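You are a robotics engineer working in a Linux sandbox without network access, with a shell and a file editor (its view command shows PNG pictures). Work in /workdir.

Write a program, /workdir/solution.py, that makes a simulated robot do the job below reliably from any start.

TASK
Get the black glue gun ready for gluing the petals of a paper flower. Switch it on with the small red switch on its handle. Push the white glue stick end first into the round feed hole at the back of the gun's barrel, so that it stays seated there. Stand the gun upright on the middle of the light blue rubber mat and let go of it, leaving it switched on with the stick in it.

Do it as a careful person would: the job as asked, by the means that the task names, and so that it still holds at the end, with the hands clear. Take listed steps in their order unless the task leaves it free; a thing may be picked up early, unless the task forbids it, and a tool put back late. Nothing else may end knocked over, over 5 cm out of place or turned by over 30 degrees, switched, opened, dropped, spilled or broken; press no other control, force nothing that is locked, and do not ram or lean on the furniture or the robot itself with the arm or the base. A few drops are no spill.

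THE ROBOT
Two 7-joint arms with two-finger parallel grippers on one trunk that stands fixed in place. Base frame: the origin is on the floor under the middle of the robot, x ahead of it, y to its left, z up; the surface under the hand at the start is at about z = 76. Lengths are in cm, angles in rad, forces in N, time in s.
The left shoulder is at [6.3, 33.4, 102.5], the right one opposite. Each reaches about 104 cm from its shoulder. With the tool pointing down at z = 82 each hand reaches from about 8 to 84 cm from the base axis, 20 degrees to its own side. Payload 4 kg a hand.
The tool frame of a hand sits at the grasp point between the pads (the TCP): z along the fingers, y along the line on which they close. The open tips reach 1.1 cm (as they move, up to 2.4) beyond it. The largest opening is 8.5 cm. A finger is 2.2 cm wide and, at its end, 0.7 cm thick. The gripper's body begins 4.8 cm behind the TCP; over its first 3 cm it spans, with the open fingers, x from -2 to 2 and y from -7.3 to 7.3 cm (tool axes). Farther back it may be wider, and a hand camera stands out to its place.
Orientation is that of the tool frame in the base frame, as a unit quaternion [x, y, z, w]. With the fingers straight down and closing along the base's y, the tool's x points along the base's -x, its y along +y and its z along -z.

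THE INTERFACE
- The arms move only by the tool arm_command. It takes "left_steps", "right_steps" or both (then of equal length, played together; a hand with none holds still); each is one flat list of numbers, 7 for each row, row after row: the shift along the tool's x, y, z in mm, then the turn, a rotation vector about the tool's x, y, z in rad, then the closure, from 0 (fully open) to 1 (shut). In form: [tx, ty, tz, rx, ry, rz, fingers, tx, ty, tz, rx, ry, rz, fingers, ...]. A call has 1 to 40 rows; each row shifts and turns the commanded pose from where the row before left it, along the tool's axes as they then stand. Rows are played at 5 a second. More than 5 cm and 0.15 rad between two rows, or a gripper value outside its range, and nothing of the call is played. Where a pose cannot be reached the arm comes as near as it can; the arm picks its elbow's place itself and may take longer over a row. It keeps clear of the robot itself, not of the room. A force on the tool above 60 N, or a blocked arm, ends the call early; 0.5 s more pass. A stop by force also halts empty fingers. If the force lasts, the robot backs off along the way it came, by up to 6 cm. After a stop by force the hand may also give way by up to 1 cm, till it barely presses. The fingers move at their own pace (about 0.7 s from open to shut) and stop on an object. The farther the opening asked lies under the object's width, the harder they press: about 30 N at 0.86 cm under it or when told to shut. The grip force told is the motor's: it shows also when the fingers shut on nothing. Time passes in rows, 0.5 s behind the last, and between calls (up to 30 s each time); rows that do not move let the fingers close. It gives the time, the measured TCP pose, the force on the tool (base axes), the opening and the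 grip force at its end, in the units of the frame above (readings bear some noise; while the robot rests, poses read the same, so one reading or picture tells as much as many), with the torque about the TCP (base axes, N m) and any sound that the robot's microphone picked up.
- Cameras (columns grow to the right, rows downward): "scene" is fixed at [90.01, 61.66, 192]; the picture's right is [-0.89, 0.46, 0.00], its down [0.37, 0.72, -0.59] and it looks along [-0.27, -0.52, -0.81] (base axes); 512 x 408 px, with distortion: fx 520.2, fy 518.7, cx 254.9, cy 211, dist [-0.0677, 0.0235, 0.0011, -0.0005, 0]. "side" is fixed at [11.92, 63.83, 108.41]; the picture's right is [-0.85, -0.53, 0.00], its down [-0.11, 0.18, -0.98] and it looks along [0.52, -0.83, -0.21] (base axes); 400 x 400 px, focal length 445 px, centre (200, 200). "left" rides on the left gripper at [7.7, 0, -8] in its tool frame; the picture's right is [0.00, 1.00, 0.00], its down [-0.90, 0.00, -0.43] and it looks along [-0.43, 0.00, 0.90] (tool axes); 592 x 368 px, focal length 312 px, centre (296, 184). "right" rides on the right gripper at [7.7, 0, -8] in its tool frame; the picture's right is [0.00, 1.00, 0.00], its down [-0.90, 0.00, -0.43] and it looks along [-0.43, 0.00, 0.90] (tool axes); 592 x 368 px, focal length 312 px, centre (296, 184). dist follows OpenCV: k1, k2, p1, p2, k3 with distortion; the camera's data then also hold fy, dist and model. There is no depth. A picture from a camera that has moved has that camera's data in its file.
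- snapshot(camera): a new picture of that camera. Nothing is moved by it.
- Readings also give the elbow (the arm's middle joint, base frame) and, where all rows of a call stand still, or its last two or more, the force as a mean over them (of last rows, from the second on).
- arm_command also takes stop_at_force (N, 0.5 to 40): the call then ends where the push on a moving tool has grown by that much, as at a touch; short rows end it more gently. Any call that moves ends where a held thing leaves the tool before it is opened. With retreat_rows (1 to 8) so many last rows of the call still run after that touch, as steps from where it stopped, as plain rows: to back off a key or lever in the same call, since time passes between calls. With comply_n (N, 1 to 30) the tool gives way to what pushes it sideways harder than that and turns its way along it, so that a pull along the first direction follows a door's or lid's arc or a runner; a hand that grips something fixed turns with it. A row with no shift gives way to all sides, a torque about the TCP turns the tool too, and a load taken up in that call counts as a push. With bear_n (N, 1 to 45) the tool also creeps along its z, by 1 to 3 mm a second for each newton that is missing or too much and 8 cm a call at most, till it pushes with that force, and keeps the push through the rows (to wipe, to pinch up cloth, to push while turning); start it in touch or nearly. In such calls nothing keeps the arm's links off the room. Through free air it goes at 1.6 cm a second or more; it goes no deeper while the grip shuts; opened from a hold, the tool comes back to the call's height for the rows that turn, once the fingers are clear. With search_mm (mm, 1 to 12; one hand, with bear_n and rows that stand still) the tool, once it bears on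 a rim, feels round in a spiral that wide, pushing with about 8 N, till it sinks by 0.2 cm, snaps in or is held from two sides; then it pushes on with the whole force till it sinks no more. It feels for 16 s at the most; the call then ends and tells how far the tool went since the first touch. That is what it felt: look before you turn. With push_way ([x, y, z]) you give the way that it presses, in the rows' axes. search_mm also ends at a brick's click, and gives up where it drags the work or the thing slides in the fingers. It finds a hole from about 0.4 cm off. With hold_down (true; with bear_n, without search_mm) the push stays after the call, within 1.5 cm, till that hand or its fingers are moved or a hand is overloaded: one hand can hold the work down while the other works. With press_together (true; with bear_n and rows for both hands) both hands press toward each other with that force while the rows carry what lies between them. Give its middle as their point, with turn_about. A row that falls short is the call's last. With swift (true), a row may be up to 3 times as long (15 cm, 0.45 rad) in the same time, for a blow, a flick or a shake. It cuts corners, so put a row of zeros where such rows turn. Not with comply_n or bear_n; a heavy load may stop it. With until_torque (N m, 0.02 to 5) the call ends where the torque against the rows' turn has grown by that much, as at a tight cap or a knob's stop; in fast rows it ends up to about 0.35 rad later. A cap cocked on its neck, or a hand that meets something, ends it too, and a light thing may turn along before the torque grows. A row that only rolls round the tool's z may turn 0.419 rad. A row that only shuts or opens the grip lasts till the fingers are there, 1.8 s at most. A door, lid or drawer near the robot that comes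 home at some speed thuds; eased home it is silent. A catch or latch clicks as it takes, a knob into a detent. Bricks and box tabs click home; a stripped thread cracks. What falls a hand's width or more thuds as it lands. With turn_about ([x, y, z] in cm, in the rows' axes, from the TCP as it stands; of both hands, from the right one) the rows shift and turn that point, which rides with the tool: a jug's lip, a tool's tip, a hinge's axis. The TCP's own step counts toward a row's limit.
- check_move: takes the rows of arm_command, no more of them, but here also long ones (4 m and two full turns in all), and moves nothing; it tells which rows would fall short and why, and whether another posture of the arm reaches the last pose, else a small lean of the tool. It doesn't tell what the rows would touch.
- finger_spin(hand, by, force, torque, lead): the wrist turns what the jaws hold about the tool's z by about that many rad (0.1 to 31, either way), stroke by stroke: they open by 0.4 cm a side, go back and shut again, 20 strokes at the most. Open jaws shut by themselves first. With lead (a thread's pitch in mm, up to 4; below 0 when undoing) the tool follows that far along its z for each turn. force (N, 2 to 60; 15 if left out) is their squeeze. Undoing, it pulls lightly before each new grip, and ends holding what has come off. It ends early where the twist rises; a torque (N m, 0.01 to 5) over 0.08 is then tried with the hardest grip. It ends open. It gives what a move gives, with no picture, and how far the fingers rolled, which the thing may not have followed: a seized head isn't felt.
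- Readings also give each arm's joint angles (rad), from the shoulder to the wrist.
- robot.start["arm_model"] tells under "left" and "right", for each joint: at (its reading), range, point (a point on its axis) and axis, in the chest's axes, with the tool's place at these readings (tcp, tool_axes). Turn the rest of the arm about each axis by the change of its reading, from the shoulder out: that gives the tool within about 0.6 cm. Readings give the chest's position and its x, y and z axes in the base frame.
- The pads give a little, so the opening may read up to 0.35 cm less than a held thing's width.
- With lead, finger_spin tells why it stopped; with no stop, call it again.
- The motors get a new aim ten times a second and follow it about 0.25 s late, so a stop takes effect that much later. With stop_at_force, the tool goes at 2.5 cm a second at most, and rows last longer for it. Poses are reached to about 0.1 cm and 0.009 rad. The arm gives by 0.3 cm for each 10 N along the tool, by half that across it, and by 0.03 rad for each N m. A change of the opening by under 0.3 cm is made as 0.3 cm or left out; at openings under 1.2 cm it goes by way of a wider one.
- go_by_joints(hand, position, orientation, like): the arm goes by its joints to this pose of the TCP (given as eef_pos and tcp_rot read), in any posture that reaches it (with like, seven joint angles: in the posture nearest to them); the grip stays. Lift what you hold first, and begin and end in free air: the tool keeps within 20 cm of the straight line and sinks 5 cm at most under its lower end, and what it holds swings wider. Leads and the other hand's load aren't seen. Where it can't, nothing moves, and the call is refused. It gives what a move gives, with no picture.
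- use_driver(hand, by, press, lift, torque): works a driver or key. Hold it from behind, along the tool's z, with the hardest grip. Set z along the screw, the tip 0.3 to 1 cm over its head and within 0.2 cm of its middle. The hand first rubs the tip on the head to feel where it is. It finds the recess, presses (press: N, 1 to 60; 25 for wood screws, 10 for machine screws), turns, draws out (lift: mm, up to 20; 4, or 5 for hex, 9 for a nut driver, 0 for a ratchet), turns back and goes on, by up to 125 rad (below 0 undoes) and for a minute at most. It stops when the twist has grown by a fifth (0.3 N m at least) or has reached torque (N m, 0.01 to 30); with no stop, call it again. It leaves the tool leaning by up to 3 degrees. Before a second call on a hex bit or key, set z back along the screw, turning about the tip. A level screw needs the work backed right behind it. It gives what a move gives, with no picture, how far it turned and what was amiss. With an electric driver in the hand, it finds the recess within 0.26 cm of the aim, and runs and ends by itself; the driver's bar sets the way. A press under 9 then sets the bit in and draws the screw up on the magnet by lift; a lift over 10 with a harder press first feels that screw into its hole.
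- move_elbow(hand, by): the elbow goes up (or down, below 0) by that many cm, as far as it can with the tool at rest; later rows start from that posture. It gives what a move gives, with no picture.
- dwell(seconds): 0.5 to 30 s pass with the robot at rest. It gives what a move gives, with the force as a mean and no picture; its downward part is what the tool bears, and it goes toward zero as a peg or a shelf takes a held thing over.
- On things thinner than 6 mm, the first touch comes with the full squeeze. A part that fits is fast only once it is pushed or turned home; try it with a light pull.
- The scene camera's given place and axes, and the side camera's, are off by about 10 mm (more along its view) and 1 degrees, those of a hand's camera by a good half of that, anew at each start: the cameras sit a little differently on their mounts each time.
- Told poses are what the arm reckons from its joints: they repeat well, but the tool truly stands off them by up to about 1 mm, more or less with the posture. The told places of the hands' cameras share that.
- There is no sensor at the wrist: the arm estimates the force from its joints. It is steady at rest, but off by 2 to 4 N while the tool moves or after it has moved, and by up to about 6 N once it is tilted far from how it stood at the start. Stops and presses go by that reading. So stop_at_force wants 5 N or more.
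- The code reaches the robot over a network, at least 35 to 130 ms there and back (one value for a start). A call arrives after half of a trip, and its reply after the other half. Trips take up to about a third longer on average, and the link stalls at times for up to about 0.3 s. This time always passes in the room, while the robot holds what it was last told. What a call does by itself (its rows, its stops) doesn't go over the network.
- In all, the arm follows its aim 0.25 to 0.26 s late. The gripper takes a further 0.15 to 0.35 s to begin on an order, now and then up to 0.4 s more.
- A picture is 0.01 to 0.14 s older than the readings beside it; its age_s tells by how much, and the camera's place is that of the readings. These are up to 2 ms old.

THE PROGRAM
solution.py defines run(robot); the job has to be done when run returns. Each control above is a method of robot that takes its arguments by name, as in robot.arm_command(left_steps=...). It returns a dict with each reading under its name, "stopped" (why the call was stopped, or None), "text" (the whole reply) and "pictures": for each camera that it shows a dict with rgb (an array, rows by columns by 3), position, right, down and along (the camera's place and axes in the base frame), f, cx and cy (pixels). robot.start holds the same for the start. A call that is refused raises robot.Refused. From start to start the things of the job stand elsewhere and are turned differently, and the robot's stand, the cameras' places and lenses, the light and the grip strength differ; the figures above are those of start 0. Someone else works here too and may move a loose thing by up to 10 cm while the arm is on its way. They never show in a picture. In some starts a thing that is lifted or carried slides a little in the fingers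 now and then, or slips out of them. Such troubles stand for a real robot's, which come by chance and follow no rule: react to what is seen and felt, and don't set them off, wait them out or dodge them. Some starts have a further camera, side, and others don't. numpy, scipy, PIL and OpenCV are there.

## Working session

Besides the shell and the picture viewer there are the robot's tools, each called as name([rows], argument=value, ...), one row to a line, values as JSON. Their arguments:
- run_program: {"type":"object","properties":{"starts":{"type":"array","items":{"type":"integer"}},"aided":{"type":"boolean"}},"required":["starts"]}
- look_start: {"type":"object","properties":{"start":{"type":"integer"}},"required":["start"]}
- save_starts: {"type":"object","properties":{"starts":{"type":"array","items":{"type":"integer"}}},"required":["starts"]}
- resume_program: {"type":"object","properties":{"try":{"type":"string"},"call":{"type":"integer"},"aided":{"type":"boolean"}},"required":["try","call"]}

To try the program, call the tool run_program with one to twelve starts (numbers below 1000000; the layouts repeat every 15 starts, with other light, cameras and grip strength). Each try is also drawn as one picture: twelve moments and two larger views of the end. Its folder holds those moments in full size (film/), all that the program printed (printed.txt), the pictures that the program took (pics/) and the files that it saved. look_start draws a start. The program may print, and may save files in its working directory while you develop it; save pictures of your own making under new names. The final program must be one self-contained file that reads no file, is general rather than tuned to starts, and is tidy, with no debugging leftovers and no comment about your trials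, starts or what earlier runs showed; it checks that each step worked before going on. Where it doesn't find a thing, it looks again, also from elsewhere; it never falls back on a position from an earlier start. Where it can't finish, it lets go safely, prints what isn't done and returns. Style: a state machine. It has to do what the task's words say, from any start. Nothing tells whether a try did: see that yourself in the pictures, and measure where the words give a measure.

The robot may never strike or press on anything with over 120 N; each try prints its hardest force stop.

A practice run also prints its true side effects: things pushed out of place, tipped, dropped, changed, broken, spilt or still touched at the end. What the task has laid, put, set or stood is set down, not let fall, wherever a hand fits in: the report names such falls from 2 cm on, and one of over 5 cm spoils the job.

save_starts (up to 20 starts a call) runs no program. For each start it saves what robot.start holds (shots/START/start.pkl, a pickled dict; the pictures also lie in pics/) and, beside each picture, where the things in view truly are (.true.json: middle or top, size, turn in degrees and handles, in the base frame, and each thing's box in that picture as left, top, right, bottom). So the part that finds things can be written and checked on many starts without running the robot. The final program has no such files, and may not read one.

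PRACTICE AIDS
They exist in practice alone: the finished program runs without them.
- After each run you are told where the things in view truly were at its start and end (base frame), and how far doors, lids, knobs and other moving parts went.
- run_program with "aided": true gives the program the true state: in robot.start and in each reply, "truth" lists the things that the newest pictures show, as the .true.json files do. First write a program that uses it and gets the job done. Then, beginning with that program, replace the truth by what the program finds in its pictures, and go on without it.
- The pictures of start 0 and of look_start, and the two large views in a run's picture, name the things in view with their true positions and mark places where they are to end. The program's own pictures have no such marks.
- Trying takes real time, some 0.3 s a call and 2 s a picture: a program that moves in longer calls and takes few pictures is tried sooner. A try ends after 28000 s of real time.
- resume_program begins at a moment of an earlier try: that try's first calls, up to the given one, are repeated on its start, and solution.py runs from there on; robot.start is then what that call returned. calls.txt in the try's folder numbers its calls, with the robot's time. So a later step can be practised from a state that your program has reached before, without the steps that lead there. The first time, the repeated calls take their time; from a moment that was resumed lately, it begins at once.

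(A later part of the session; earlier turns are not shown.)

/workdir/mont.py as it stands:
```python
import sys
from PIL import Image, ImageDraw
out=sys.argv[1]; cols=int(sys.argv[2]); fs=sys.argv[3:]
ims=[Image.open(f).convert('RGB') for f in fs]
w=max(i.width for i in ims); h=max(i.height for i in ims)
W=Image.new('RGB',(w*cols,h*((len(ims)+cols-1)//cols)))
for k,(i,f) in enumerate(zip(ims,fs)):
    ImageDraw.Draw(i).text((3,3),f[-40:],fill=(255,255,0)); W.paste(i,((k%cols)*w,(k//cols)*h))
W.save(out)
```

run_program(starts=[4], aided=true)

```text
start 4: the program ran to its end; ended at 231 s after 93 calls; force stops 0; side effects: none; picture: runs/003_start4/film.png
truly, at the start (base frame, cm): glue gun switch middle [60.0, -11.9, 79.7], turned to -12.0 degrees (shut -12.0, open 12.0); hot glue stick middle [60.0, 2.0, 76.5], turned 0.0 degrees; glue gun's feed hole top [66.8, -12.5, 84.8], turned -82.0 degrees; glue gun middle [64.2, -12.9, 82.1], turned -82.0 degrees; silicone drip mat middle [61.2, 17.2, 76.1], turned -30.0 degrees; glue gun trigger middle [66.0, -12.7, 79.5], turned to -0.0 degrees (shut 0.0, open 18.0); glue gun cord middle [60.1, -36.0, 76.8]
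truly, at the end (base frame, cm): glue gun switch middle [60.0, -11.9, 79.7], turned to -12.0 degrees (shut -12.0, open 12.0); hot glue stick middle [60.0, 2.0, 76.5], turned 0.0 degrees; glue gun's feed hole top [66.8, -12.5, 84.8], turned -82.0 degrees; glue gun middle [64.2, -12.9, 82.1], turned -82.0 degrees; silicone drip mat middle [61.2, 17.2, 76.1], turned -30.0 degrees; bamboo skewer middle [40.0, 50.0, 76.1], turned -90.0 degrees; crepe petal middle [56.7, 48.2, 76.1], its own corners [[54.1, 47.0, 76.2], [58.1, 46.1, 76.2], [58.7, 49.7, 76.2], [54.6, 50.2, 76.1]], 100% lying open; glue gun cord middle [60.1, -36.0, 76.8]
truly, parts that move: glue gun switch turns from -12 (shut) to 12 (open) degrees: -12 at the start, -12 to -12 on the way, -12 at the end; glue gun trigger turns from 0 (shut) to 18 (open) degrees: -0 at the start, -0 to -0 on the way, -0 at the end; wire stand turns from 0 (shut) to 95 (open) degrees: 0.8 at the start, 0.8 to 0.8 on the way, 0.8 at the end; pliers handle turns from 0 (shut) to 24 (open) degrees: 12 at the start, 12 to 12 on the way, 12 at the end
  1.17  1.17] [0.67, 0.862, -0.712, 1.511, 1.457, 1.154, 1.183]
move left err [0.02 0.11 0.01] 0.0 F [-0.8, 0.0, 1.3] pics [] t 164.4
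move left err [-0.06 -0.04 -0.06] 0.004 F [-0.3, 0.5, -0.3] pics [] t 171.6
left -40 80 -1 [ 0.17  0.75 -0.85  1.51  1.03  0.62 -0.72] [0.195, 0.737, -0.798, 1.511, 0.976, 0.595, -0.689]
move left err [-0.02  0.09  0.03] 0.003 F [0.3, -0.1, -0.2] pics [] t 172.5
move left err [-0.06 -0.05  0.01] 0.002 F [0.3, -1.0, 1.7] pics [] t 178.1
left -40 50 -1 [ 0.66  0.71  0.04  2.22  0.1  -0.93 -0.05] [0.808, 0.712, 0.239, 2.227, 0.159, -0.944, -0.206]
move left err [ 0.01  0.   -0.04] 0.004 F [1.2, 0.8, 1.7] pics [] t 179.1
move left err [ 0.04 -0.01  0.05] 0.008 F [-0.2, -0.6, -0.2] pics [] t 189.0
left -40 22 1 [ 0.81  0.55  0.23  1.94  1.06 -0.17  2.08] [0.679, 0.546, 0.058, 1.937, 0.681, -0.112, 2.501]
move left err [ 0.02  0.01 -0.17] 0.003 F [-0.5, -2.2, -0.2] pics [] t 190.8
move left err [-0.02  0.03  0.03] 0.006 F [0.5, -1.2, 1.3] pics [] t 197.1
left -82 80 -1 [ 0.22  0.82 -0.33  1.14 -0.35  0.9   1.19] [0.215, 0.819, -0.356, 1.143, -0.335, 0.892, 1.178]
move left err [ 0.01  0.08 -0.13] 0.006 F [0.5, -0.2, 0.4] pics [] t 197.9
move left err [-0.07 -0.05 -0.05] 0.004 F [0.9, -0.7, 0.9] pics [] t 201.9
left -82 50 -1 [-0.44  1.28 -1.15  1.53 -0.14  0.44  1.57] [-0.445, 1.29, -1.164, 1.534, -0.119, 0.424, 1.553]
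move left err [0.05 0.06 0.08] 0.006 F [0.6, 1.3, 0.8] pics [] t 203.0
move left err [0.   0.   0.06] 0.006 F [0.0, -1.9, 1.4] pics [] t 214.2
left -82 22 1 [-0.12  0.91 -0.69  1.4  -0.24  0.65 -1.8 ] [-0.115, 0.901, -0.677, 1.401, -0.264, 0.649, -1.787]
no left -120 80
no left -120 50
no left -120 22
no left -160 80
no left -160 50
no left -160 22
move left err [-0.04  0.05 -0.01] 0.007 F [-0.4, 0.5, 0.8] pics [] t 216.2
clock: 230.9
left_eef_pos: [37.75, 26.83, 109.4]
left_tcp_rot: [-0.002, 1.0, -0.003, 0.0]
left_ft_force: [0.7, -0.1, 0.5]
left_ft_torque: [0.07, 0.05, -0.11]
left_finger_gap: 8.51
left_grip_force: 0.1
left_joint angles: [-0.328, 0.049, -0.536, 1.663, 0.021, 1.436, 2.929]
left_elbow: [7.4, 34.1, 144.49]
right_eef_pos: [36.1, -30.64, 113.36]
right_tcp_rot: [0.0, 1.0, -0.001, 0.003]
right_ft_force: [-0.6, 0.6, 0.0]
right_ft_torque: [-0.21, -0.1, 0.11]
right_finger_gap: 8.51
right_grip_force: 0.1
right_joint angles: [-1.272, 0.339, -1.778, 1.585, 0.335, 1.621, 2.642]
right_elbow: [8.71, -46.18, 142.41]
chest position: [-0.0, -0.0, 102.47]
chest axes: [[1.0, 0.0, 0.0], [0.0, 1.0, 0.0], [0.0, 0.0, 1.0]]
```

save_starts(starts=[15,16,17,18,19,20,21,22,23,24,25,26,27,28,29])

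```text
shots/15: start.pkl, pics/000_scene.true.json, pics/000_right.true.json, pics/000_left.true.json, pics/000_side.true.json
shots/16: start.pkl, pics/000_scene.true.json, pics/000_right.true.json, pics/000_left.true.json, pics/000_side.true.json
shots/17: start.pkl, pics/000_scene.true.json, pics/000_right.true.json, pics/000_left.true.json, pics/000_side.true.json
shots/18: start.pkl, pics/000_scene.true.json, pics/000_right.true.json, pics/000_left.true.json, pics/000_side.true.json
shots/19: start.pkl, pics/000_scene.true.json, pics/000_right.true.json, pics/000_left.true.json, pics/000_side.true.json
shots/20: start.pkl, pics/000_scene.true.json, pics/000_right.true.json, pics/000_left.true.json, pics/000_side.true.json
shots/21: start.pkl, pics/000_scene.true.json, pics/000_right.true.json, pics/000_left.true.json, pics/000_side.true.json
shots/22: start.pkl, pics/000_scene.true.json, pics/000_right.true.json, pics/000_left.true.json, pics/000_side.true.json
shots/23: start.pkl, pics/000_scene.true.json, pics/000_right.true.json, pics/000_left.true.json, pics/000_side.true.json
shots/24: start.pkl, pics/000_scene.true.json, pics/000_right.true.json, pics/000_left.true.json, pics/000_side.true.json
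shots/25: start.pkl, pics/000_scene.true.json, pics/000_right.true.json, pics/000_left.true.json, pics/000_side.true.json
shots/26: start.pkl, pics/000_scene.true.json, pics/000_right.true.json, pics/000_left.true.json, pics/000_side.true.json
shots/27: start.pkl, pics/000_scene.true.json, pics/000_right.true.json, pics/000_left.true.json, pics/000_side.true.json
shots/28: start.pkl, pics/000_scene.true.json, pics/000_right.true.json, pics/000_left.true.json, pics/000_side.true.json
shots/29: start.pkl, pics/000_scene.true.json, pics/000_right.true.json, pics/000_left.true.json, pics/000_side.true.json
```

```bash
cd /workdir; grep -v ^move runs/003_start4/printed.txt | grep -E '^(left|right|no|ref) '; python3 mont.py v/a.png 3 $(ls runs/003_start4/pics/*right.png | grep -v 000_); python3 mont.py v/b.png 3 $(ls runs/003_start4/pics/*left.png | grep -v 000_)
python3 - <<'E'
import json,glob,pickle
for s in range(30):
    d=pickle.load(open(f'shots/{s}/start.pkl','rb'))
    T={}
    for f in glob.glob(f'shots/{s}/pics/*.true.json'):
        for t in json.load(open(f))['things']: T[t['name']]=t
    print(s,*[(T[n]['centre'],T[n]['yaw']) for n in ('glue gun','hot glue stick','silicone drip mat')], list(d['pictures']), d['pictures']['scene']['position'])
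E
```

```text
right 0 80 -1 [-0.17  0.63 -1.05  1.87  1.38  0.9  -1.59] [-0.134, 0.595, -0.984, 1.869, 1.346, 0.852, -1.583]
right 0 50 -1 [ 0.32  0.85 -0.73  2.42  2.21  1.54 -2.79] [0.288, 0.873, -0.768, 2.426, 2.227, 1.581, -2.77]
right 0 22 1 [-0.11  0.75 -1.15  2.19  1.8   1.13  0.99] [-0.079, 0.709, -1.093, 2.196, 1.798, 1.072, 0.972]
right 35 80 -1 [-0.64  0.81 -1.36  1.89  1.25  0.66 -0.65] [-0.632, 0.77, -1.3, 1.881, 1.185, 0.609, -0.604]
right 35 50 1 [-0.4   0.82 -1.23  1.52  0.86  1.12  2.83] [-0.394, 0.817, -1.225, 1.525, 0.866, 1.108, 2.829]
right 35 22 1 [-0.42  0.47 -0.59  2.23  0.71 -0.19  2.97] [-0.302, 0.442, -0.426, 2.234, 1.007, -0.251, 2.66]
right 70 80 -1 [-0.45  0.7  -0.69  1.52 -0.2   0.8   1.29] [-0.463, 0.702, -0.707, 1.52, -0.187, 0.794, 1.279]
right 70 50 -1 [-1.01  1.26 -1.19  1.72 -0.11  0.56  1.67] [-1.009, 1.276, -1.194, 1.726, -0.096, 0.56, 1.663]
right 70 22 1 [-0.82  0.95 -1.06  1.67  0.12  0.65 -1.9 ] [-0.801, 0.932, -1.014, 1.663, 0.044, 0.651, -1.834]
right 98 80 -1 [-0.39  1.01 -0.9   1.    0.1   1.33  1.5 ] [-0.4, 1.005, -0.895, 1.009, 0.096, 1.321, 1.511]
right 98 50 -1 [-0.59  1.36 -0.98  0.85 -0.15  1.48  1.83] [-0.583, 1.358, -0.963, 0.845, -0.162, 1.489, 1.843]
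right 98 22 1 [-0.43  1.07 -0.63  0.97 -0.19  1.37 -1.32] [-0.449, 1.08, -0.668, 0.963, -0.154, 1.365, -1.342]
right 130 80 1 [ 0.25  0.79 -0.51  1.04  0.63  1.39 -1.62] [0.284, 0.78, -0.436, 1.04, 0.583, 1.381, -1.59]
right 130 50 1 [ 0.03  1.11 -0.6   0.42  0.3   1.78 -1.17] [0.037, 1.091, -0.511, 0.435, 0.213, 1.77, -1.157]
no right 130 22
left 0 80 -1 [ 0.63  0.83 -0.62  1.22  1.14  1.11 -1.51] [0.63, 0.829, -0.616, 1.22, 1.129, 1.107, -1.508]
left 0 50 -1 [ 1.    0.89 -0.31  1.68  1.75  1.21 -2.46] [1.045, 0.881, -0.241, 1.686, 1.717, 1.171, -2.47]
left 0 22 1 [ 0.66  0.87 -0.73  1.51  1.47  1.17  1.17] [0.67, 0.862, -0.712, 1.511, 1.457, 1.154, 1.183]
left -40 80 -1 [ 0.17  0.75 -0.85  1.51  1.03  0.62 -0.72] [0.195, 0.737, -0.798, 1.511, 0.976, 0.595, -0.689]
left -40 50 -1 [ 0.66  0.71  0.04  2.22  0.1  -0.93 -0.05] [0.808, 0.712, 0.239, 2.227, 0.159, -0.944, -0.206]
left -40 22 1 [ 0.81  0.55  0.23  1.94  1.06 -0.17  2.08] [0.679, 0.546, 0.058, 1.937, 0.681, -0.112, 2.501]
left -82 80 -1 [ 0.22  0.82 -0.33  1.14 -0.35  0.9   1.19] [0.215, 0.819, -0.356, 1.143, -0.335, 0.892, 1.178]
left -82 50 -1 [-0.44  1.28 -1.15  1.53 -0.14  0.44  1.57] [-0.445, 1.29, -1.164, 1.534, -0.119, 0.424, 1.553]
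left -82 22 1 [-0.12  0.91 -0.69  1.4  -0.24  0.65 -1.8 ] [-0.115, 0.901, -0.677, 1.401, -0.264, 0.649, -1.787]
no left -120 80
no left -120 50
no left -120 22
no left -160 80
no left -160 50
no left -160 22
0 ([81.1, -15.7, 82.1], -64.0) ([60.0, -8.0, 76.5], 0.0) ([56.3, 19.8, 76.1], 65.0) ['scene', 'right', 'left', 'side'] [ 90.01  61.66 192.  ]
1 ([89.6, -16.0, 82.1], -103.0) ([75.0, -3.0, 76.5], 0.0) ([66.7, 18.9, 76.1], 154.0) ['scene', 'right', 'left', 'side'] [ 85.07  60.98 156.67]
2 ([77.5, -10.2, 82.1], -80.0) ([75.0, 2.0, 76.5], 0.0) ([71.5, 15.1, 76.1], 100.0) ['scene', 'right', 'left', 'side'] [ 89.78  57.28 145.05]
3 ([86.4, -7.5, 82.1], -98.0) ([70.0, 2.0, 76.5], 0.0) ([71.7, 17.6, 76.1], 107.0) ['scene', 'right', 'left', 'side'] [ 93.72  61.21 150.05]
4 ([64.2, -12.9, 82.1], -82.0) ([60.0, 2.0, 76.5], 0.0) ([61.2, 17.2, 76.1], -30.0) ['scene', 'right', 'left', 'side'] [ 71.19 -48.75 149.7 ]
5 ([75.4, -22.7, 82.1], -131.0) ([55.0, -13.0, 76.5], 0.0) ([49.6, 14.9, 76.1], 35.0) ['scene', 'right', 'left', 'side'] [ 93.69  68.94 183.47]
6 ([92.5, -13.9, 82.1], 76.0) ([75.0, -8.0, 76.5], 0.0) ([70.7, 8.8, 76.1], -91.0) ['scene', 'right', 'left', 'side'] [ 92.23 -65.75 152.75]
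7 ([83.5, -6.8, 82.1], -17.0) ([75.0, -3.0, 76.5], 0.0) ([71.0, 21.2, 76.1], -111.0) ['scene', 'right', 'left', 'side'] [ 87.06 -45.6  151.84]
8 ([73.6, -12.2, 82.1], 91.0) ([55.0, -3.0, 76.5], 0.0) ([55.8, 18.4, 76.1], -57.0) ['scene', 'right', 'left', 'side'] [ 74.95 -44.2  160.91]
9 ([76.2, -0.4, 82.1], -170.0) ([70.0, 2.0, 76.5], 0.0) ([73.3, 18.3, 76.1], 156.0) ['scene', 'right', 'left', 'side'] [ 87.68  69.08 136.18]
10 ([82.2, -23.2, 82.1], -77.0) ([70.0, -8.0, 76.5], 0.0) ([71.9, 12.0, 76.1], -146.0) ['scene', 'right', 'left', 'side'] [ 69.6  -58.94 153.4 ]
11 ([90.5, -2.0, 82.1], -88.0) ([70.0, 2.0, 76.5], 0.0) ([73.0, 23.1, 76.1], -114.0) ['scene', 'right', 'left', 'side'] [ 95.91  63.07 155.31]
12 ([79.8, -19.3, 82.1], -77.0) ([70.0, -8.0, 76.5], 0.0) ([67.6, 20.7, 76.1], 157.0) ['scene', 'right', 'left', 'side'] [ 92.83  44.52 156.99]
13 ([74.8, -10.7, 82.1], 111.0) ([70.0, 2.0, 76.5], 0.0) ([72.3, 23.3, 76.1], 112.0) ['scene', 'right', 'left', 'side'] [ 98.93  52.62 146.71]
14 ([79.3, -18.5, 82.1], 95.0) ([75.0, -3.0, 76.5], 0.0) ([68.2, 23.3, 76.1], -1.0) ['scene', 'right', 'left', 'side'] [ 95.43  58.37 148.45]
15 ([81.1, -15.7, 82.1], -64.0) ([60.0, -8.0, 76.5], 0.0) ([56.3, 19.8, 76.1], 65.0) ['scene', 'right', 'left', 'side'] [ 72.06  48.77 163.57]
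16 ([89.6, -16.0, 82.1], -103.0) ([75.0, -3.0, 76.5], 0.0) ([66.7, 18.9, 76.1], 154.0) ['scene', 'right', 'left', 'side'] [112.21  92.98 161.74]
17 ([77.5, -10.2, 82.1], -80.0) ([75.0, 2.0, 76.5], 0.0) ([71.5, 15.1, 76.1], 100.0) ['scene', 'right', 'left', 'side'] [ 70.82  50.5  156.62]
18 ([86.4, -7.5, 82.1], -98.0) ([70.0, 2.0, 76.5], 0.0) ([71.7, 17.6, 76.1], 107.0) ['scene', 'right', 'left', 'side'] [ 83.22  58.17 157.14]
19 ([64.2, -12.9, 82.1], -82.0) ([60.0, 2.0, 76.5], 0.0) ([61.2, 17.2, 76.1], -29.0) ['scene', 'right', 'left', 'side'] [ 57.43  54.87 149.43]
20 ([75.4, -22.7, 82.1], -131.0) ([55.0, -13.0, 76.5], 0.0) ([49.6, 14.9, 76.1], 35.0) ['scene', 'right', 'left', 'side'] [ 85.11  60.35 142.77]
21 ([92.5, -13.9, 82.1], 76.0) ([75.0, -8.0, 76.5], 0.0) ([70.7, 8.8, 76.1], -91.0) ['scene', 'right', 'left', 'side'] [110.28 -37.01 162.9 ]
22 ([83.5, -6.8, 82.1], -17.0) ([75.0, -3.0, 76.5], 0.0) ([71.0, 21.2, 76.1], -111.0) ['scene', 'right', 'left', 'side'] [ 99.15  55.86 145.37]
23 ([73.6, -12.2, 82.1], 91.0) ([55.0, -3.0, 76.5], 0.0) ([55.8, 18.4, 76.1], -57.0) ['scene', 'right', 'left', 'side'] [100.69 -89.66 151.1 ]
24 ([76.2, -0.4, 82.1], -170.0) ([70.0, 2.0, 76.5], 0.0) ([73.3, 18.3, 76.1], 156.0) ['scene', 'right', 'left', 'side'] [ 67.41  62.91 150.61]
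25 ([82.2, -23.2, 82.1], -77.0) ([70.0, -8.0, 76.5], 0.0) ([71.9, 12.0, 76.1], -146.0) ['scene', 'right', 'left', 'side'] [ 91.37 -68.3  140.23]
26 ([90.5, -2.0, 82.1], -88.0) ([70.0, 2.0, 76.5], 0.0) ([73.0, 23.1, 76.1], -114.0) ['scene', 'right', 'left', 'side'] [106.65  51.98 159.11]
27 ([79.8, -19.3, 82.1], -77.0) ([70.0, -8.0, 76.5], 0.0) ([67.6, 20.7, 76.1], 157.0) ['scene', 'right', 'left', 'side'] [ 69.6   94.53 168.88]
28 ([74.8, -10.7, 82.1], 111.0) ([70.0, 2.0, 76.5], 0.0) ([72.3, 23.3, 76.1], 112.0) ['scene', 'right', 'left', 'side'] [103.78 -29.39 161.79]
29 ([79.3, -18.5, 82.1], 95.0) ([75.0, -3.0, 76.5], 0.0) ([68.2, 23.3, 76.1], -1.0) ['scene', 'right', 'left', 'side'] [ 51.66 -54.99 158.06]
```

View /workdir/v/a.png

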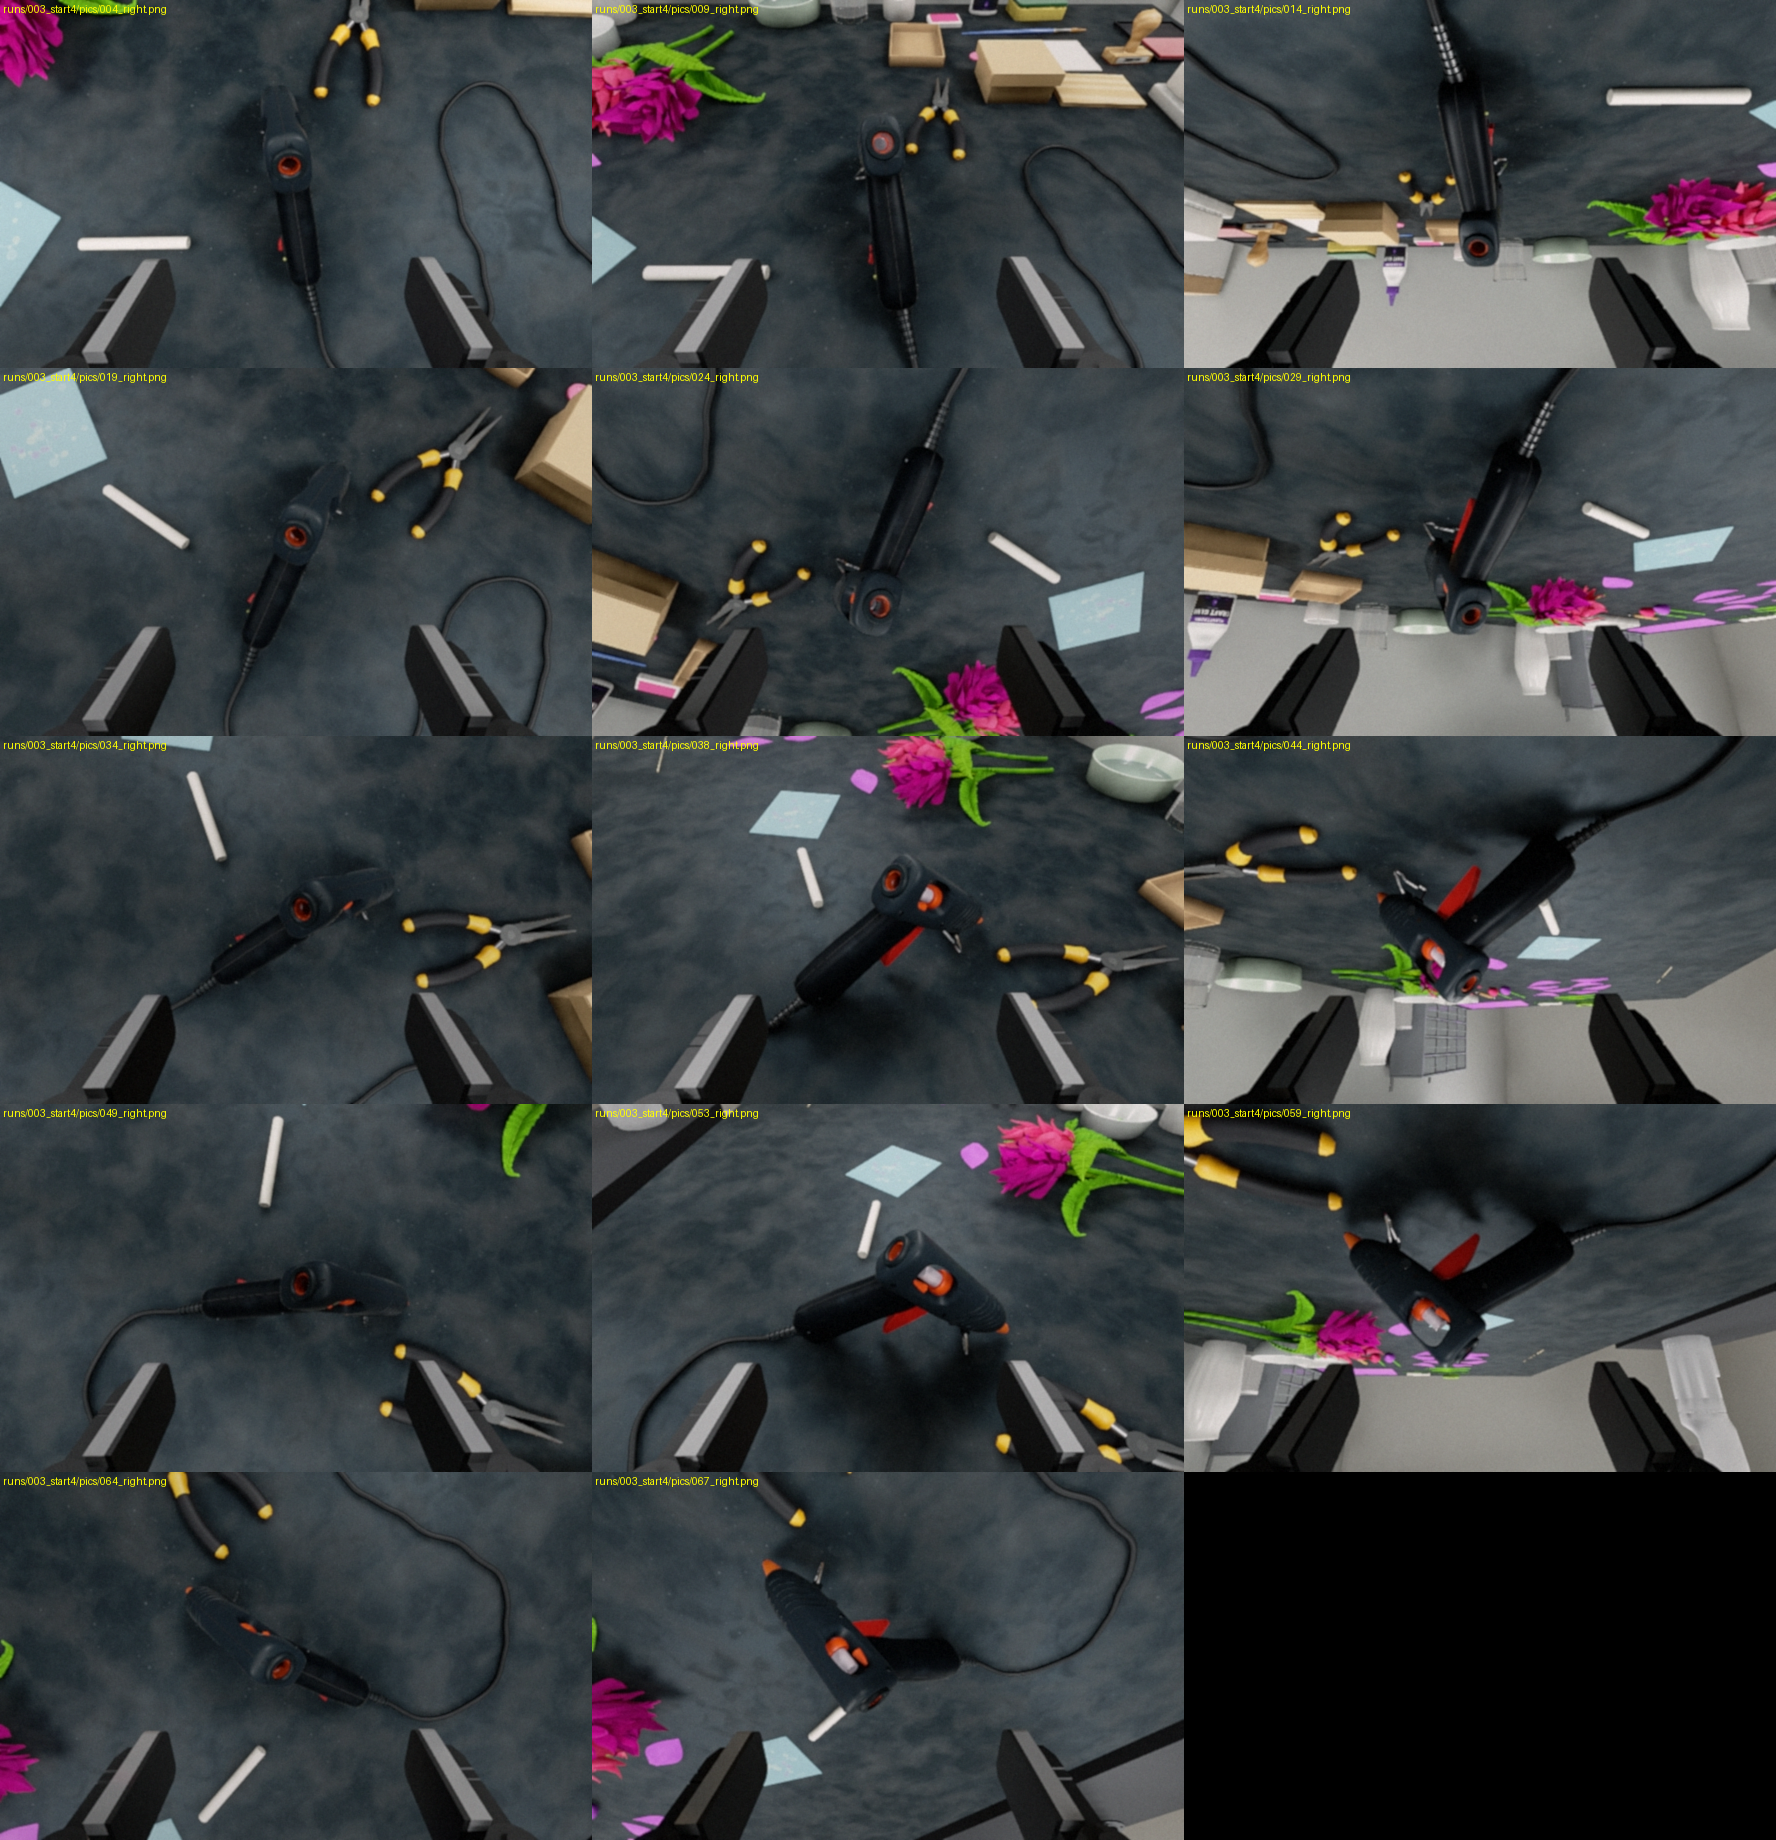

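View /workdir/v/b.png

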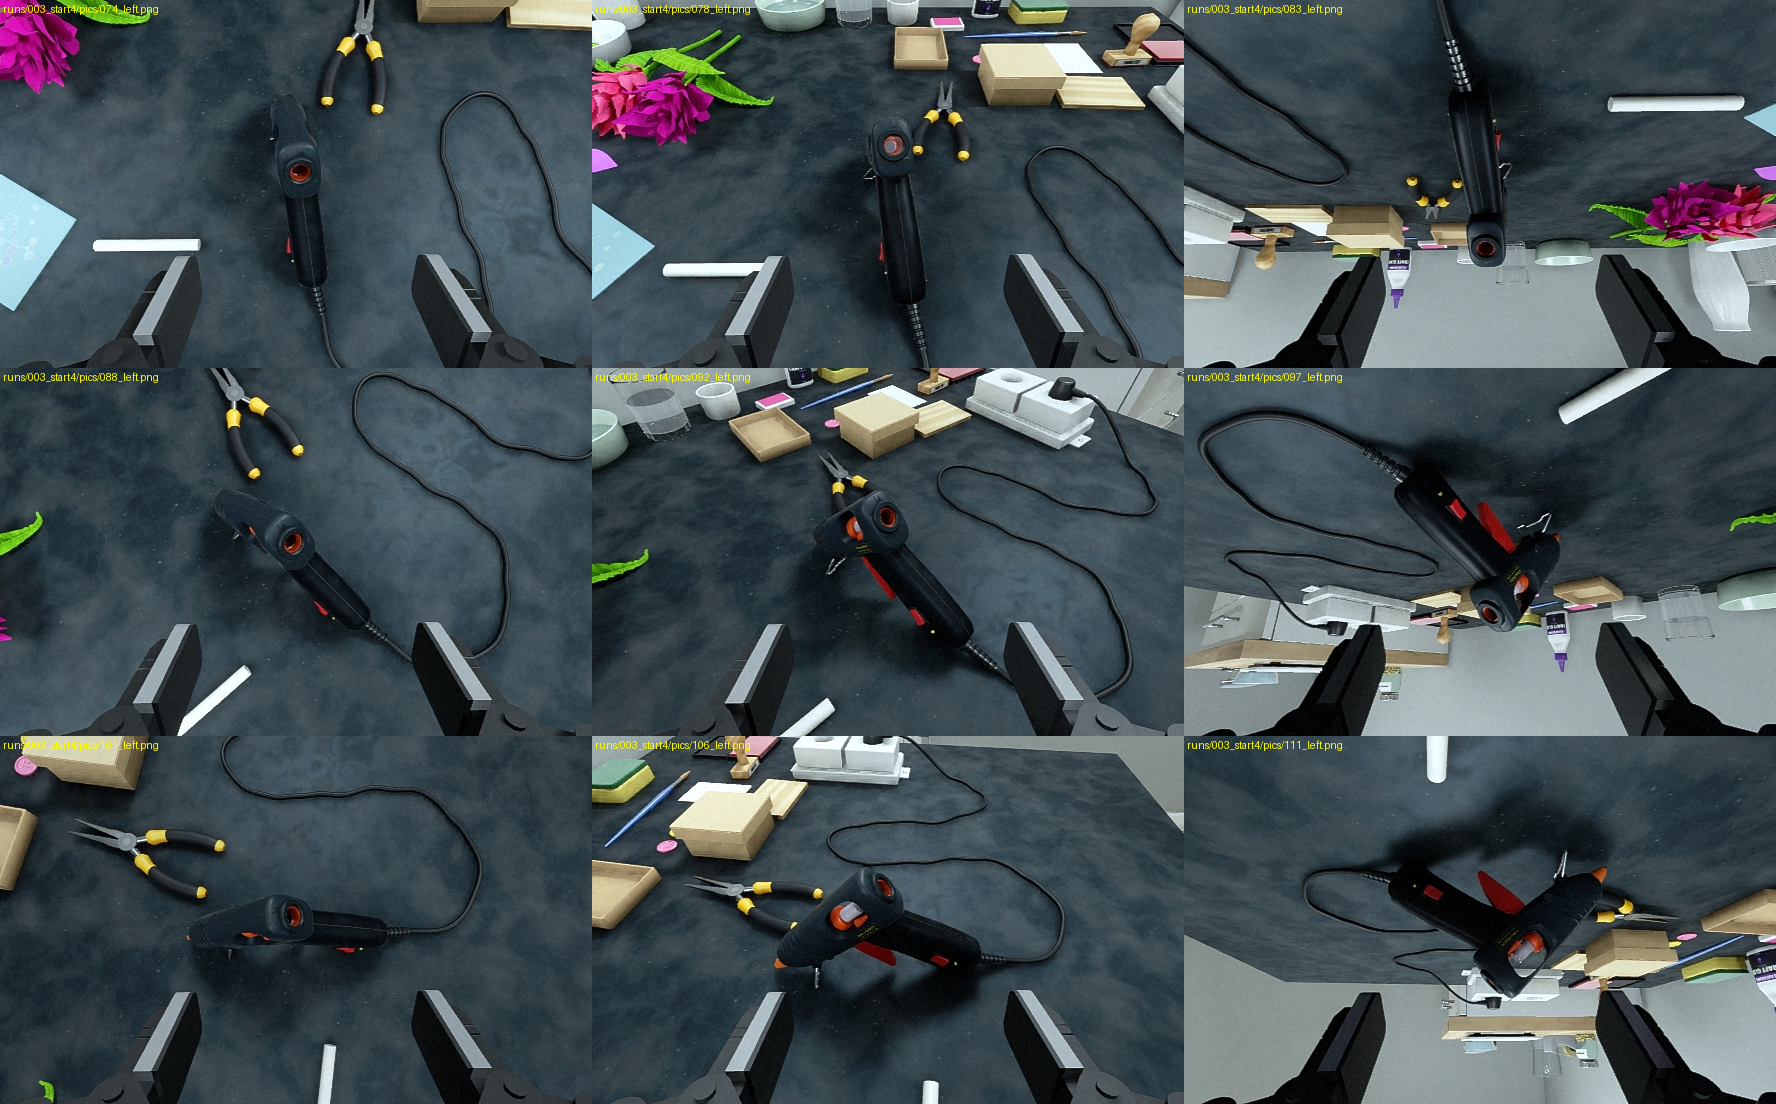

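```bash
cd /workdir; cat > vis0.py <<'E'
import numpy as np, cv2, pickle
from scipy.spatial.transform import Rotation as Rot
from scipy.optimize import least_squares
class View:
    def __init__(s,pic,mount=None):
        s.rgb=pic['rgb']; s.f=pic['f']; s.fy=pic.get('fy',pic['f']); s.c=np.array([pic['cx'],pic['cy']]); s.dist=pic.get('dist')
        s.p0=np.array(pic['position'],float); s.R0=Rot.from_matrix(np.column_stack([pic['right'],pic['down'],pic['along']])).as_matrix()
        s.set(np.zeros(6) if mount is None else mount)
    def set(s,m):
        s.p=s.p0+s.R0@m[:3]; s.R=s.R0@Rot.from_rotvec(m[3:6]).as_matrix(); return s
    def project(s,P):
        q=(np.asarray(P,float)-s.p)@s.R; xy=q[...,:2]/np.maximum(q[...,2:],1e-3)
        return xy*[s.f,s.fy]+s.c-0.5
    def ray(s,uv):
        xy=(np.asarray(uv,float)+0.5-s.c)/[s.f,s.fy]
        d=np.concatenate([xy,np.ones_like(xy[...,:1])],-1)@s.R.T
        return d/np.linalg.norm(d,axis=-1,keepdims=True)
    def on_plane(s,uv,z):
        d=s.ray(uv); return s.p+d*((z-s.p[2])/d[...,2:])
def ortho(v,z,c,half,res):
    g=np.arange(-half,half,res); X,Y=np.meshgrid(c[0]+g,c[1]+g)
    P=np.stack([X,Y,np.full_like(X,z)],-1); uv=v.project(P).astype(np.float32)
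    gray=np.log(v.rgb.astype(np.float32).mean(2)+8)
    ok=np.ones(gray.shape,np.uint8); ok[245:,:215]=0; ok[245:,385:]=0
    im=cv2.remap(gray,uv[...,0],uv[...,1],cv2.INTER_LINEAR,borderMode=cv2.BORDER_REPLICATE)
    ok=cv2.remap(ok,uv[...,0],uv[...,1],cv2.INTER_NEAREST)
    d=P-v.p; r=np.linalg.norm(d,axis=-1); ok[(-d[...,2]/r<0.45)|(r>60)|(d@v.R[:,2]<1)]=0
    im=cv2.GaussianBlur(im,(0,0),0.12/res)-cv2.GaussianBlur(im,(0,0),0.8/res)
    return np.tanh(im/0.08).astype(np.float32),ok,P
def matches(a,b,search,size=16,step=16):
    (ia,oa,P),(ib,ob,_)=a,b; out=[]; n=ia.shape[0]; k=size+search
    both=cv2.erode(oa&ob,np.ones((2*size+9,2*size+9),np.uint8))
    for i in range(k,n-k,step):
        for j in range(k,n-k,step):
            if not both[i,j]: continue
            r=cv2.matchTemplate(ib[i-k:i+k+1,j-k:j+k+1],ia[i-size:i+size+1,j-size:j+size+1],cv2.TM_CCOEFF_NORMED)
            _,mx,_,(x,y)=cv2.minMaxLoc(r)
            if mx<0.75 or min(x,y)==0 or max(x,y)==2*search: continue
            w=r[y-1:y+2,x-1:x+2]; H=np.array([[w[1,0]-2*w[1,1]+w[1,2],(w[2,2]+w[0,0]-w[0,2]-w[2,0])/4],[0,w[0,1]-2*w[1,1]+w[2,1]]]); H[1,0]=H[0,1]
            ev=np.linalg.eigvalsh(-H)
            if ev[0]<0.2*ev[1] or ev[0]<=0: continue
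            d=-np.linalg.solve(H,[(w[1,2]-w[1,0])/2,(w[2,1]-w[0,1])/2])
            res=P[0,1,0]-P[0,0,0]
            out.append((P[i,j],P[i,j]+res*np.r_[d+[x-search,y-search],0]))
    return np.array(out)
def calibrate(views,c,z=76.,half=25,res=0.125,verbose=True,pairs=None):
    x=np.r_[np.zeros(6),z]
    for search in (20,5,3):
        O=[ortho(v.set(x),x[6],c,half,res) for v in views]; M=[]
        for i,j in pairs or [(i,j) for i in range(len(views)) for j in range(i)]:
            m=matches(O[i],O[j],search)
            if len(m)>2: M.append((i,j,views[i].project(m[:,0]),views[j].project(m[:,1])))
        def resid(x):
            for v in views: v.set(x)
            return np.concatenate([(views[i].on_plane(a,x[6])-views[j].on_plane(b,x[6]))[:,:2].ravel() for i,j,a,b in M]+[x[:3]/0.6*0.05,x[3:6]/0.012*0.05,[(x[6]-z)/1*0.05]])
        for fs in (0.5,0.15,0.05): x=least_squares(resid,x,loss='cauchy',f_scale=fs,x_scale=[1,1,1,.02,.02,.02,1]).x
        r=resid(x)
        if verbose: print(search,len(r)//2,np.round(x[:3],3),np.round(np.degrees(x[3:6]),2),round(x[6],3),'med',np.median(np.abs(r)).round(3))
    return x
E
cat > t1.py <<'E'
from vis0 import *
import time
S=pickle.load(open('runs/003_start4/shots.pkl','rb'))
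cal={}
for h in ('right','left'):
    V=[View(s[1]) for s in S if s[0]==h]
    t=time.time(); cal[h]=calibrate(V,[64,-13]); print(time.time()-t)
    for sub in ([0,1,3],[0,3,4],[0,1,6],[1,3,7],[0,1,3,4]):
        print(sub); x=calibrate([V[i] for i in sub],[64,-13],verbose=False); print(np.round(x[:3],3),np.round(np.degrees(x[3:6]),2),round(x[6],3))
pickle.dump(cal,open('cal4.pkl','wb'))
E
python3 t1.py
```

```text
20 4048 [ 0.144 -0.329  3.426] [0.21 0.33 0.54] 76.73 med 0.039
5 3170 [ 0.131 -0.301  3.513] [0.27 0.35 0.57] 76.756 med 0.04
3 3044 [ 0.137 -0.302  3.262] [0.27 0.35 0.57] 76.694 med 0.039
9.947632312774658
[0, 1, 3]
[ 0.651 -0.357  0.163] [ 0.04 -0.14  0.81] 75.739
[0, 3, 4]
[-0.373 -0.19   0.113] [0.54 1.03 0.18] 76.02
[0, 1, 6]
[-1.0000e-03  5.1000e-02  2.3834e+01] [-0.02  0.03 -0.06] 82.452
[1, 3, 7]
[-3.0000e-03 -2.8500e-01  2.1953e+01] [-1.73  0.26 -0.89] 81.703
[0, 1, 3, 4]
[ 0.218 -0.389 -1.261] [0.27 0.26 0.7 ] 75.45
20 1472 [-0.127 -0.141 20.488] [ 0.16  0.37 -0.23] 81.021 med 0.038
5 3 [-0. -0.  0.] [ 0.  0. -0.] 76.0 med 0.0
3 248 [-0.346 -0.119 14.095] [ 0.61  0.87 -0.15] 79.552 med 0.02
3.7895913124084473
[0, 1, 3]
[-0.332 -0.202 14.   ] [ 0.67  0.62 -0.33] 79.594
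[0, 3, 4]
[-0.     0.029 22.015] [-0.1  -0.16 -0.76] 81.309
[0, 1, 6]
[-0.3   -0.426  0.131] [0.48 0.04 0.5 ] 76.316
[1, 3, 7]
[-0.084 -0.178 15.06 ] [ 0.38 -0.24 -0.26] 79.748
[0, 1, 3, 4]
[-0.166  0.12  19.789] [ 0.94  2.86 -1.09] 80.804
```

```bash
cd /workdir; python3 - <<'E'
s=open('vis0.py').read()
s=s.replace("(views[i].on_plane(a,x[6])-views[j].on_plane(b,x[6]))[:,:2].ravel()","0.1*(views[j].project(views[i].on_plane(a,x[6]))-b).ravel()")
open('vis0.py','w').write(s)
E
python3 t1.py
```

```text
20 4048 [ 0.17  -0.449 -2.12 ] [0.16 0.35 0.55] 75.316 med 0.034
5 4927 [ 0.179 -0.446 -2.314] [0.17 0.34 0.56] 75.263 med 0.033
3 4802 [ 0.175 -0.453 -2.374] [0.16 0.34 0.56] 75.249 med 0.032
16.192367792129517
[0, 1, 3]
[ 0.24  -0.414  0.066] [0.27 0.11 0.7 ] 75.893
[0, 3, 4]
[ 0.208 -0.469 -6.625] [0.26 0.35 0.4 ] 74.05
[0, 1, 6]
[ 0.139 -0.385  6.587] [0.11 0.29 0.72] 77.704
[1, 3, 7]
[ 0.132 -0.348 -0.377] [0.26 0.33 0.56] 75.687
[0, 1, 3, 4]
[ 0.254 -0.421 -4.174] [0.28 0.24 0.75] 74.669
20 1472 [-0.429 -0.288  1.12 ] [0.8  0.24 0.51] 76.471 med 0.065
5 1443 [-0.43  -0.279  0.402] [0.83 0.21 0.48] 76.296 med 0.062
3 1436 [-0.43  -0.267  0.817] [0.84 0.22 0.48] 76.397 med 0.058
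4.812460660934448
[0, 1, 3]
[-0.469 -0.652 -3.827] [0.67 0.23 0.32] 75.616
[0, 3, 4]
[0.003 0.477 0.058] [ 1.74 -1.36  0.35] 75.934
[0, 1, 6]
[-0.499 -0.376 -0.238] [0.68 0.29 0.38] 76.301
[1, 3, 7]
[-0.216 -0.209  9.412] [0.72 0.04 0.4 ] 78.465
[0, 1, 3, 4]
[-0.016 -0.315 -0.082] [0.58 0.26 0.42] 76.252
```

```bash
cd /workdir; cat > t1.py <<'E'
from vis0 import *
import time
S=pickle.load(open('runs/003_start4/shots.pkl','rb'))+pickle.load(open('runs/002_start4/shots.pkl','rb'))
st=pickle.load(open('shots/4/start.pkl','rb'))
cal={}
for h in ('right','left'):
    V=[View(s[1]) for s in S if s[0]==h]+[View(st['pictures'][h])]
    t=time.time(); cal[h]=calibrate(V,[60,-10]); print(time.time()-t)
pickle.dump(cal,open('cal4.pkl','wb'))
# side orthos on the gun's mid plane
from PIL import Image
a=np.radians(-81.6); c=np.array([64.2,-12.9,76.]); ey=np.array([-np.sin(a),np.cos(a),0]); ex=np.array([np.cos(a),np.sin(a),0])
ims=[]
for k,xo in ((11,0),(22,0),(22,-1.4)):
    s=S[k]; v=View(s[1],cal[s[0]])
    u,w=np.meshgrid(np.arange(-14,14,0.02),np.arange(14,-1,-0.02))
    P=c+u[...,None]*ey+w[...,None]*[0,0,1]+xo*ex; uv=v.project(P).astype(np.float32)
    im=cv2.remap(v.rgb,uv[...,0],uv[...,1],cv2.INTER_CUBIC); im=(255*(im/255)**0.55).astype(np.uint8)
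    for g in range(-14,14):
        cv2.line(im,((g+14)*50,0),((g+14)*50,750),(0,110,0),1); cv2.putText(im,str(g),((g+14)*50+2,12),0,0.4,(255,255,0))
    for g in range(0,14):
        cv2.line(im,(0,(14-g)*50),(1400,(14-g)*50),(0,110,0),1); cv2.putText(im,str(g),(2,(14-g)*50-2),0,0.4,(255,255,0))
    ims.append(im)
Image.fromarray(np.vstack(ims[:2])).save('v/a.png')
E
python3 t1.py
```

```text
20 11798 [ 0.156 -0.324  0.232] [0.3  0.36 0.4 ] 75.976 med 0.044
5 12397 [ 0.158 -0.32   0.229] [0.31 0.36 0.41] 75.974 med 0.042
3 12042 [ 0.158 -0.319  0.231] [0.31 0.36 0.42] 75.974 med 0.041
38.78786611557007
20 4428 [-0.482 -0.414 -0.914] [0.66 0.24 0.44] 75.929 med 0.055
5 5078 [-0.464 -0.383 -0.909] [0.71 0.21 0.4 ] 75.931 med 0.052
3 4946 [-0.466 -0.387 -0.91 ] [0.7  0.21 0.41] 75.929 med 0.05
12.069778442382812
```

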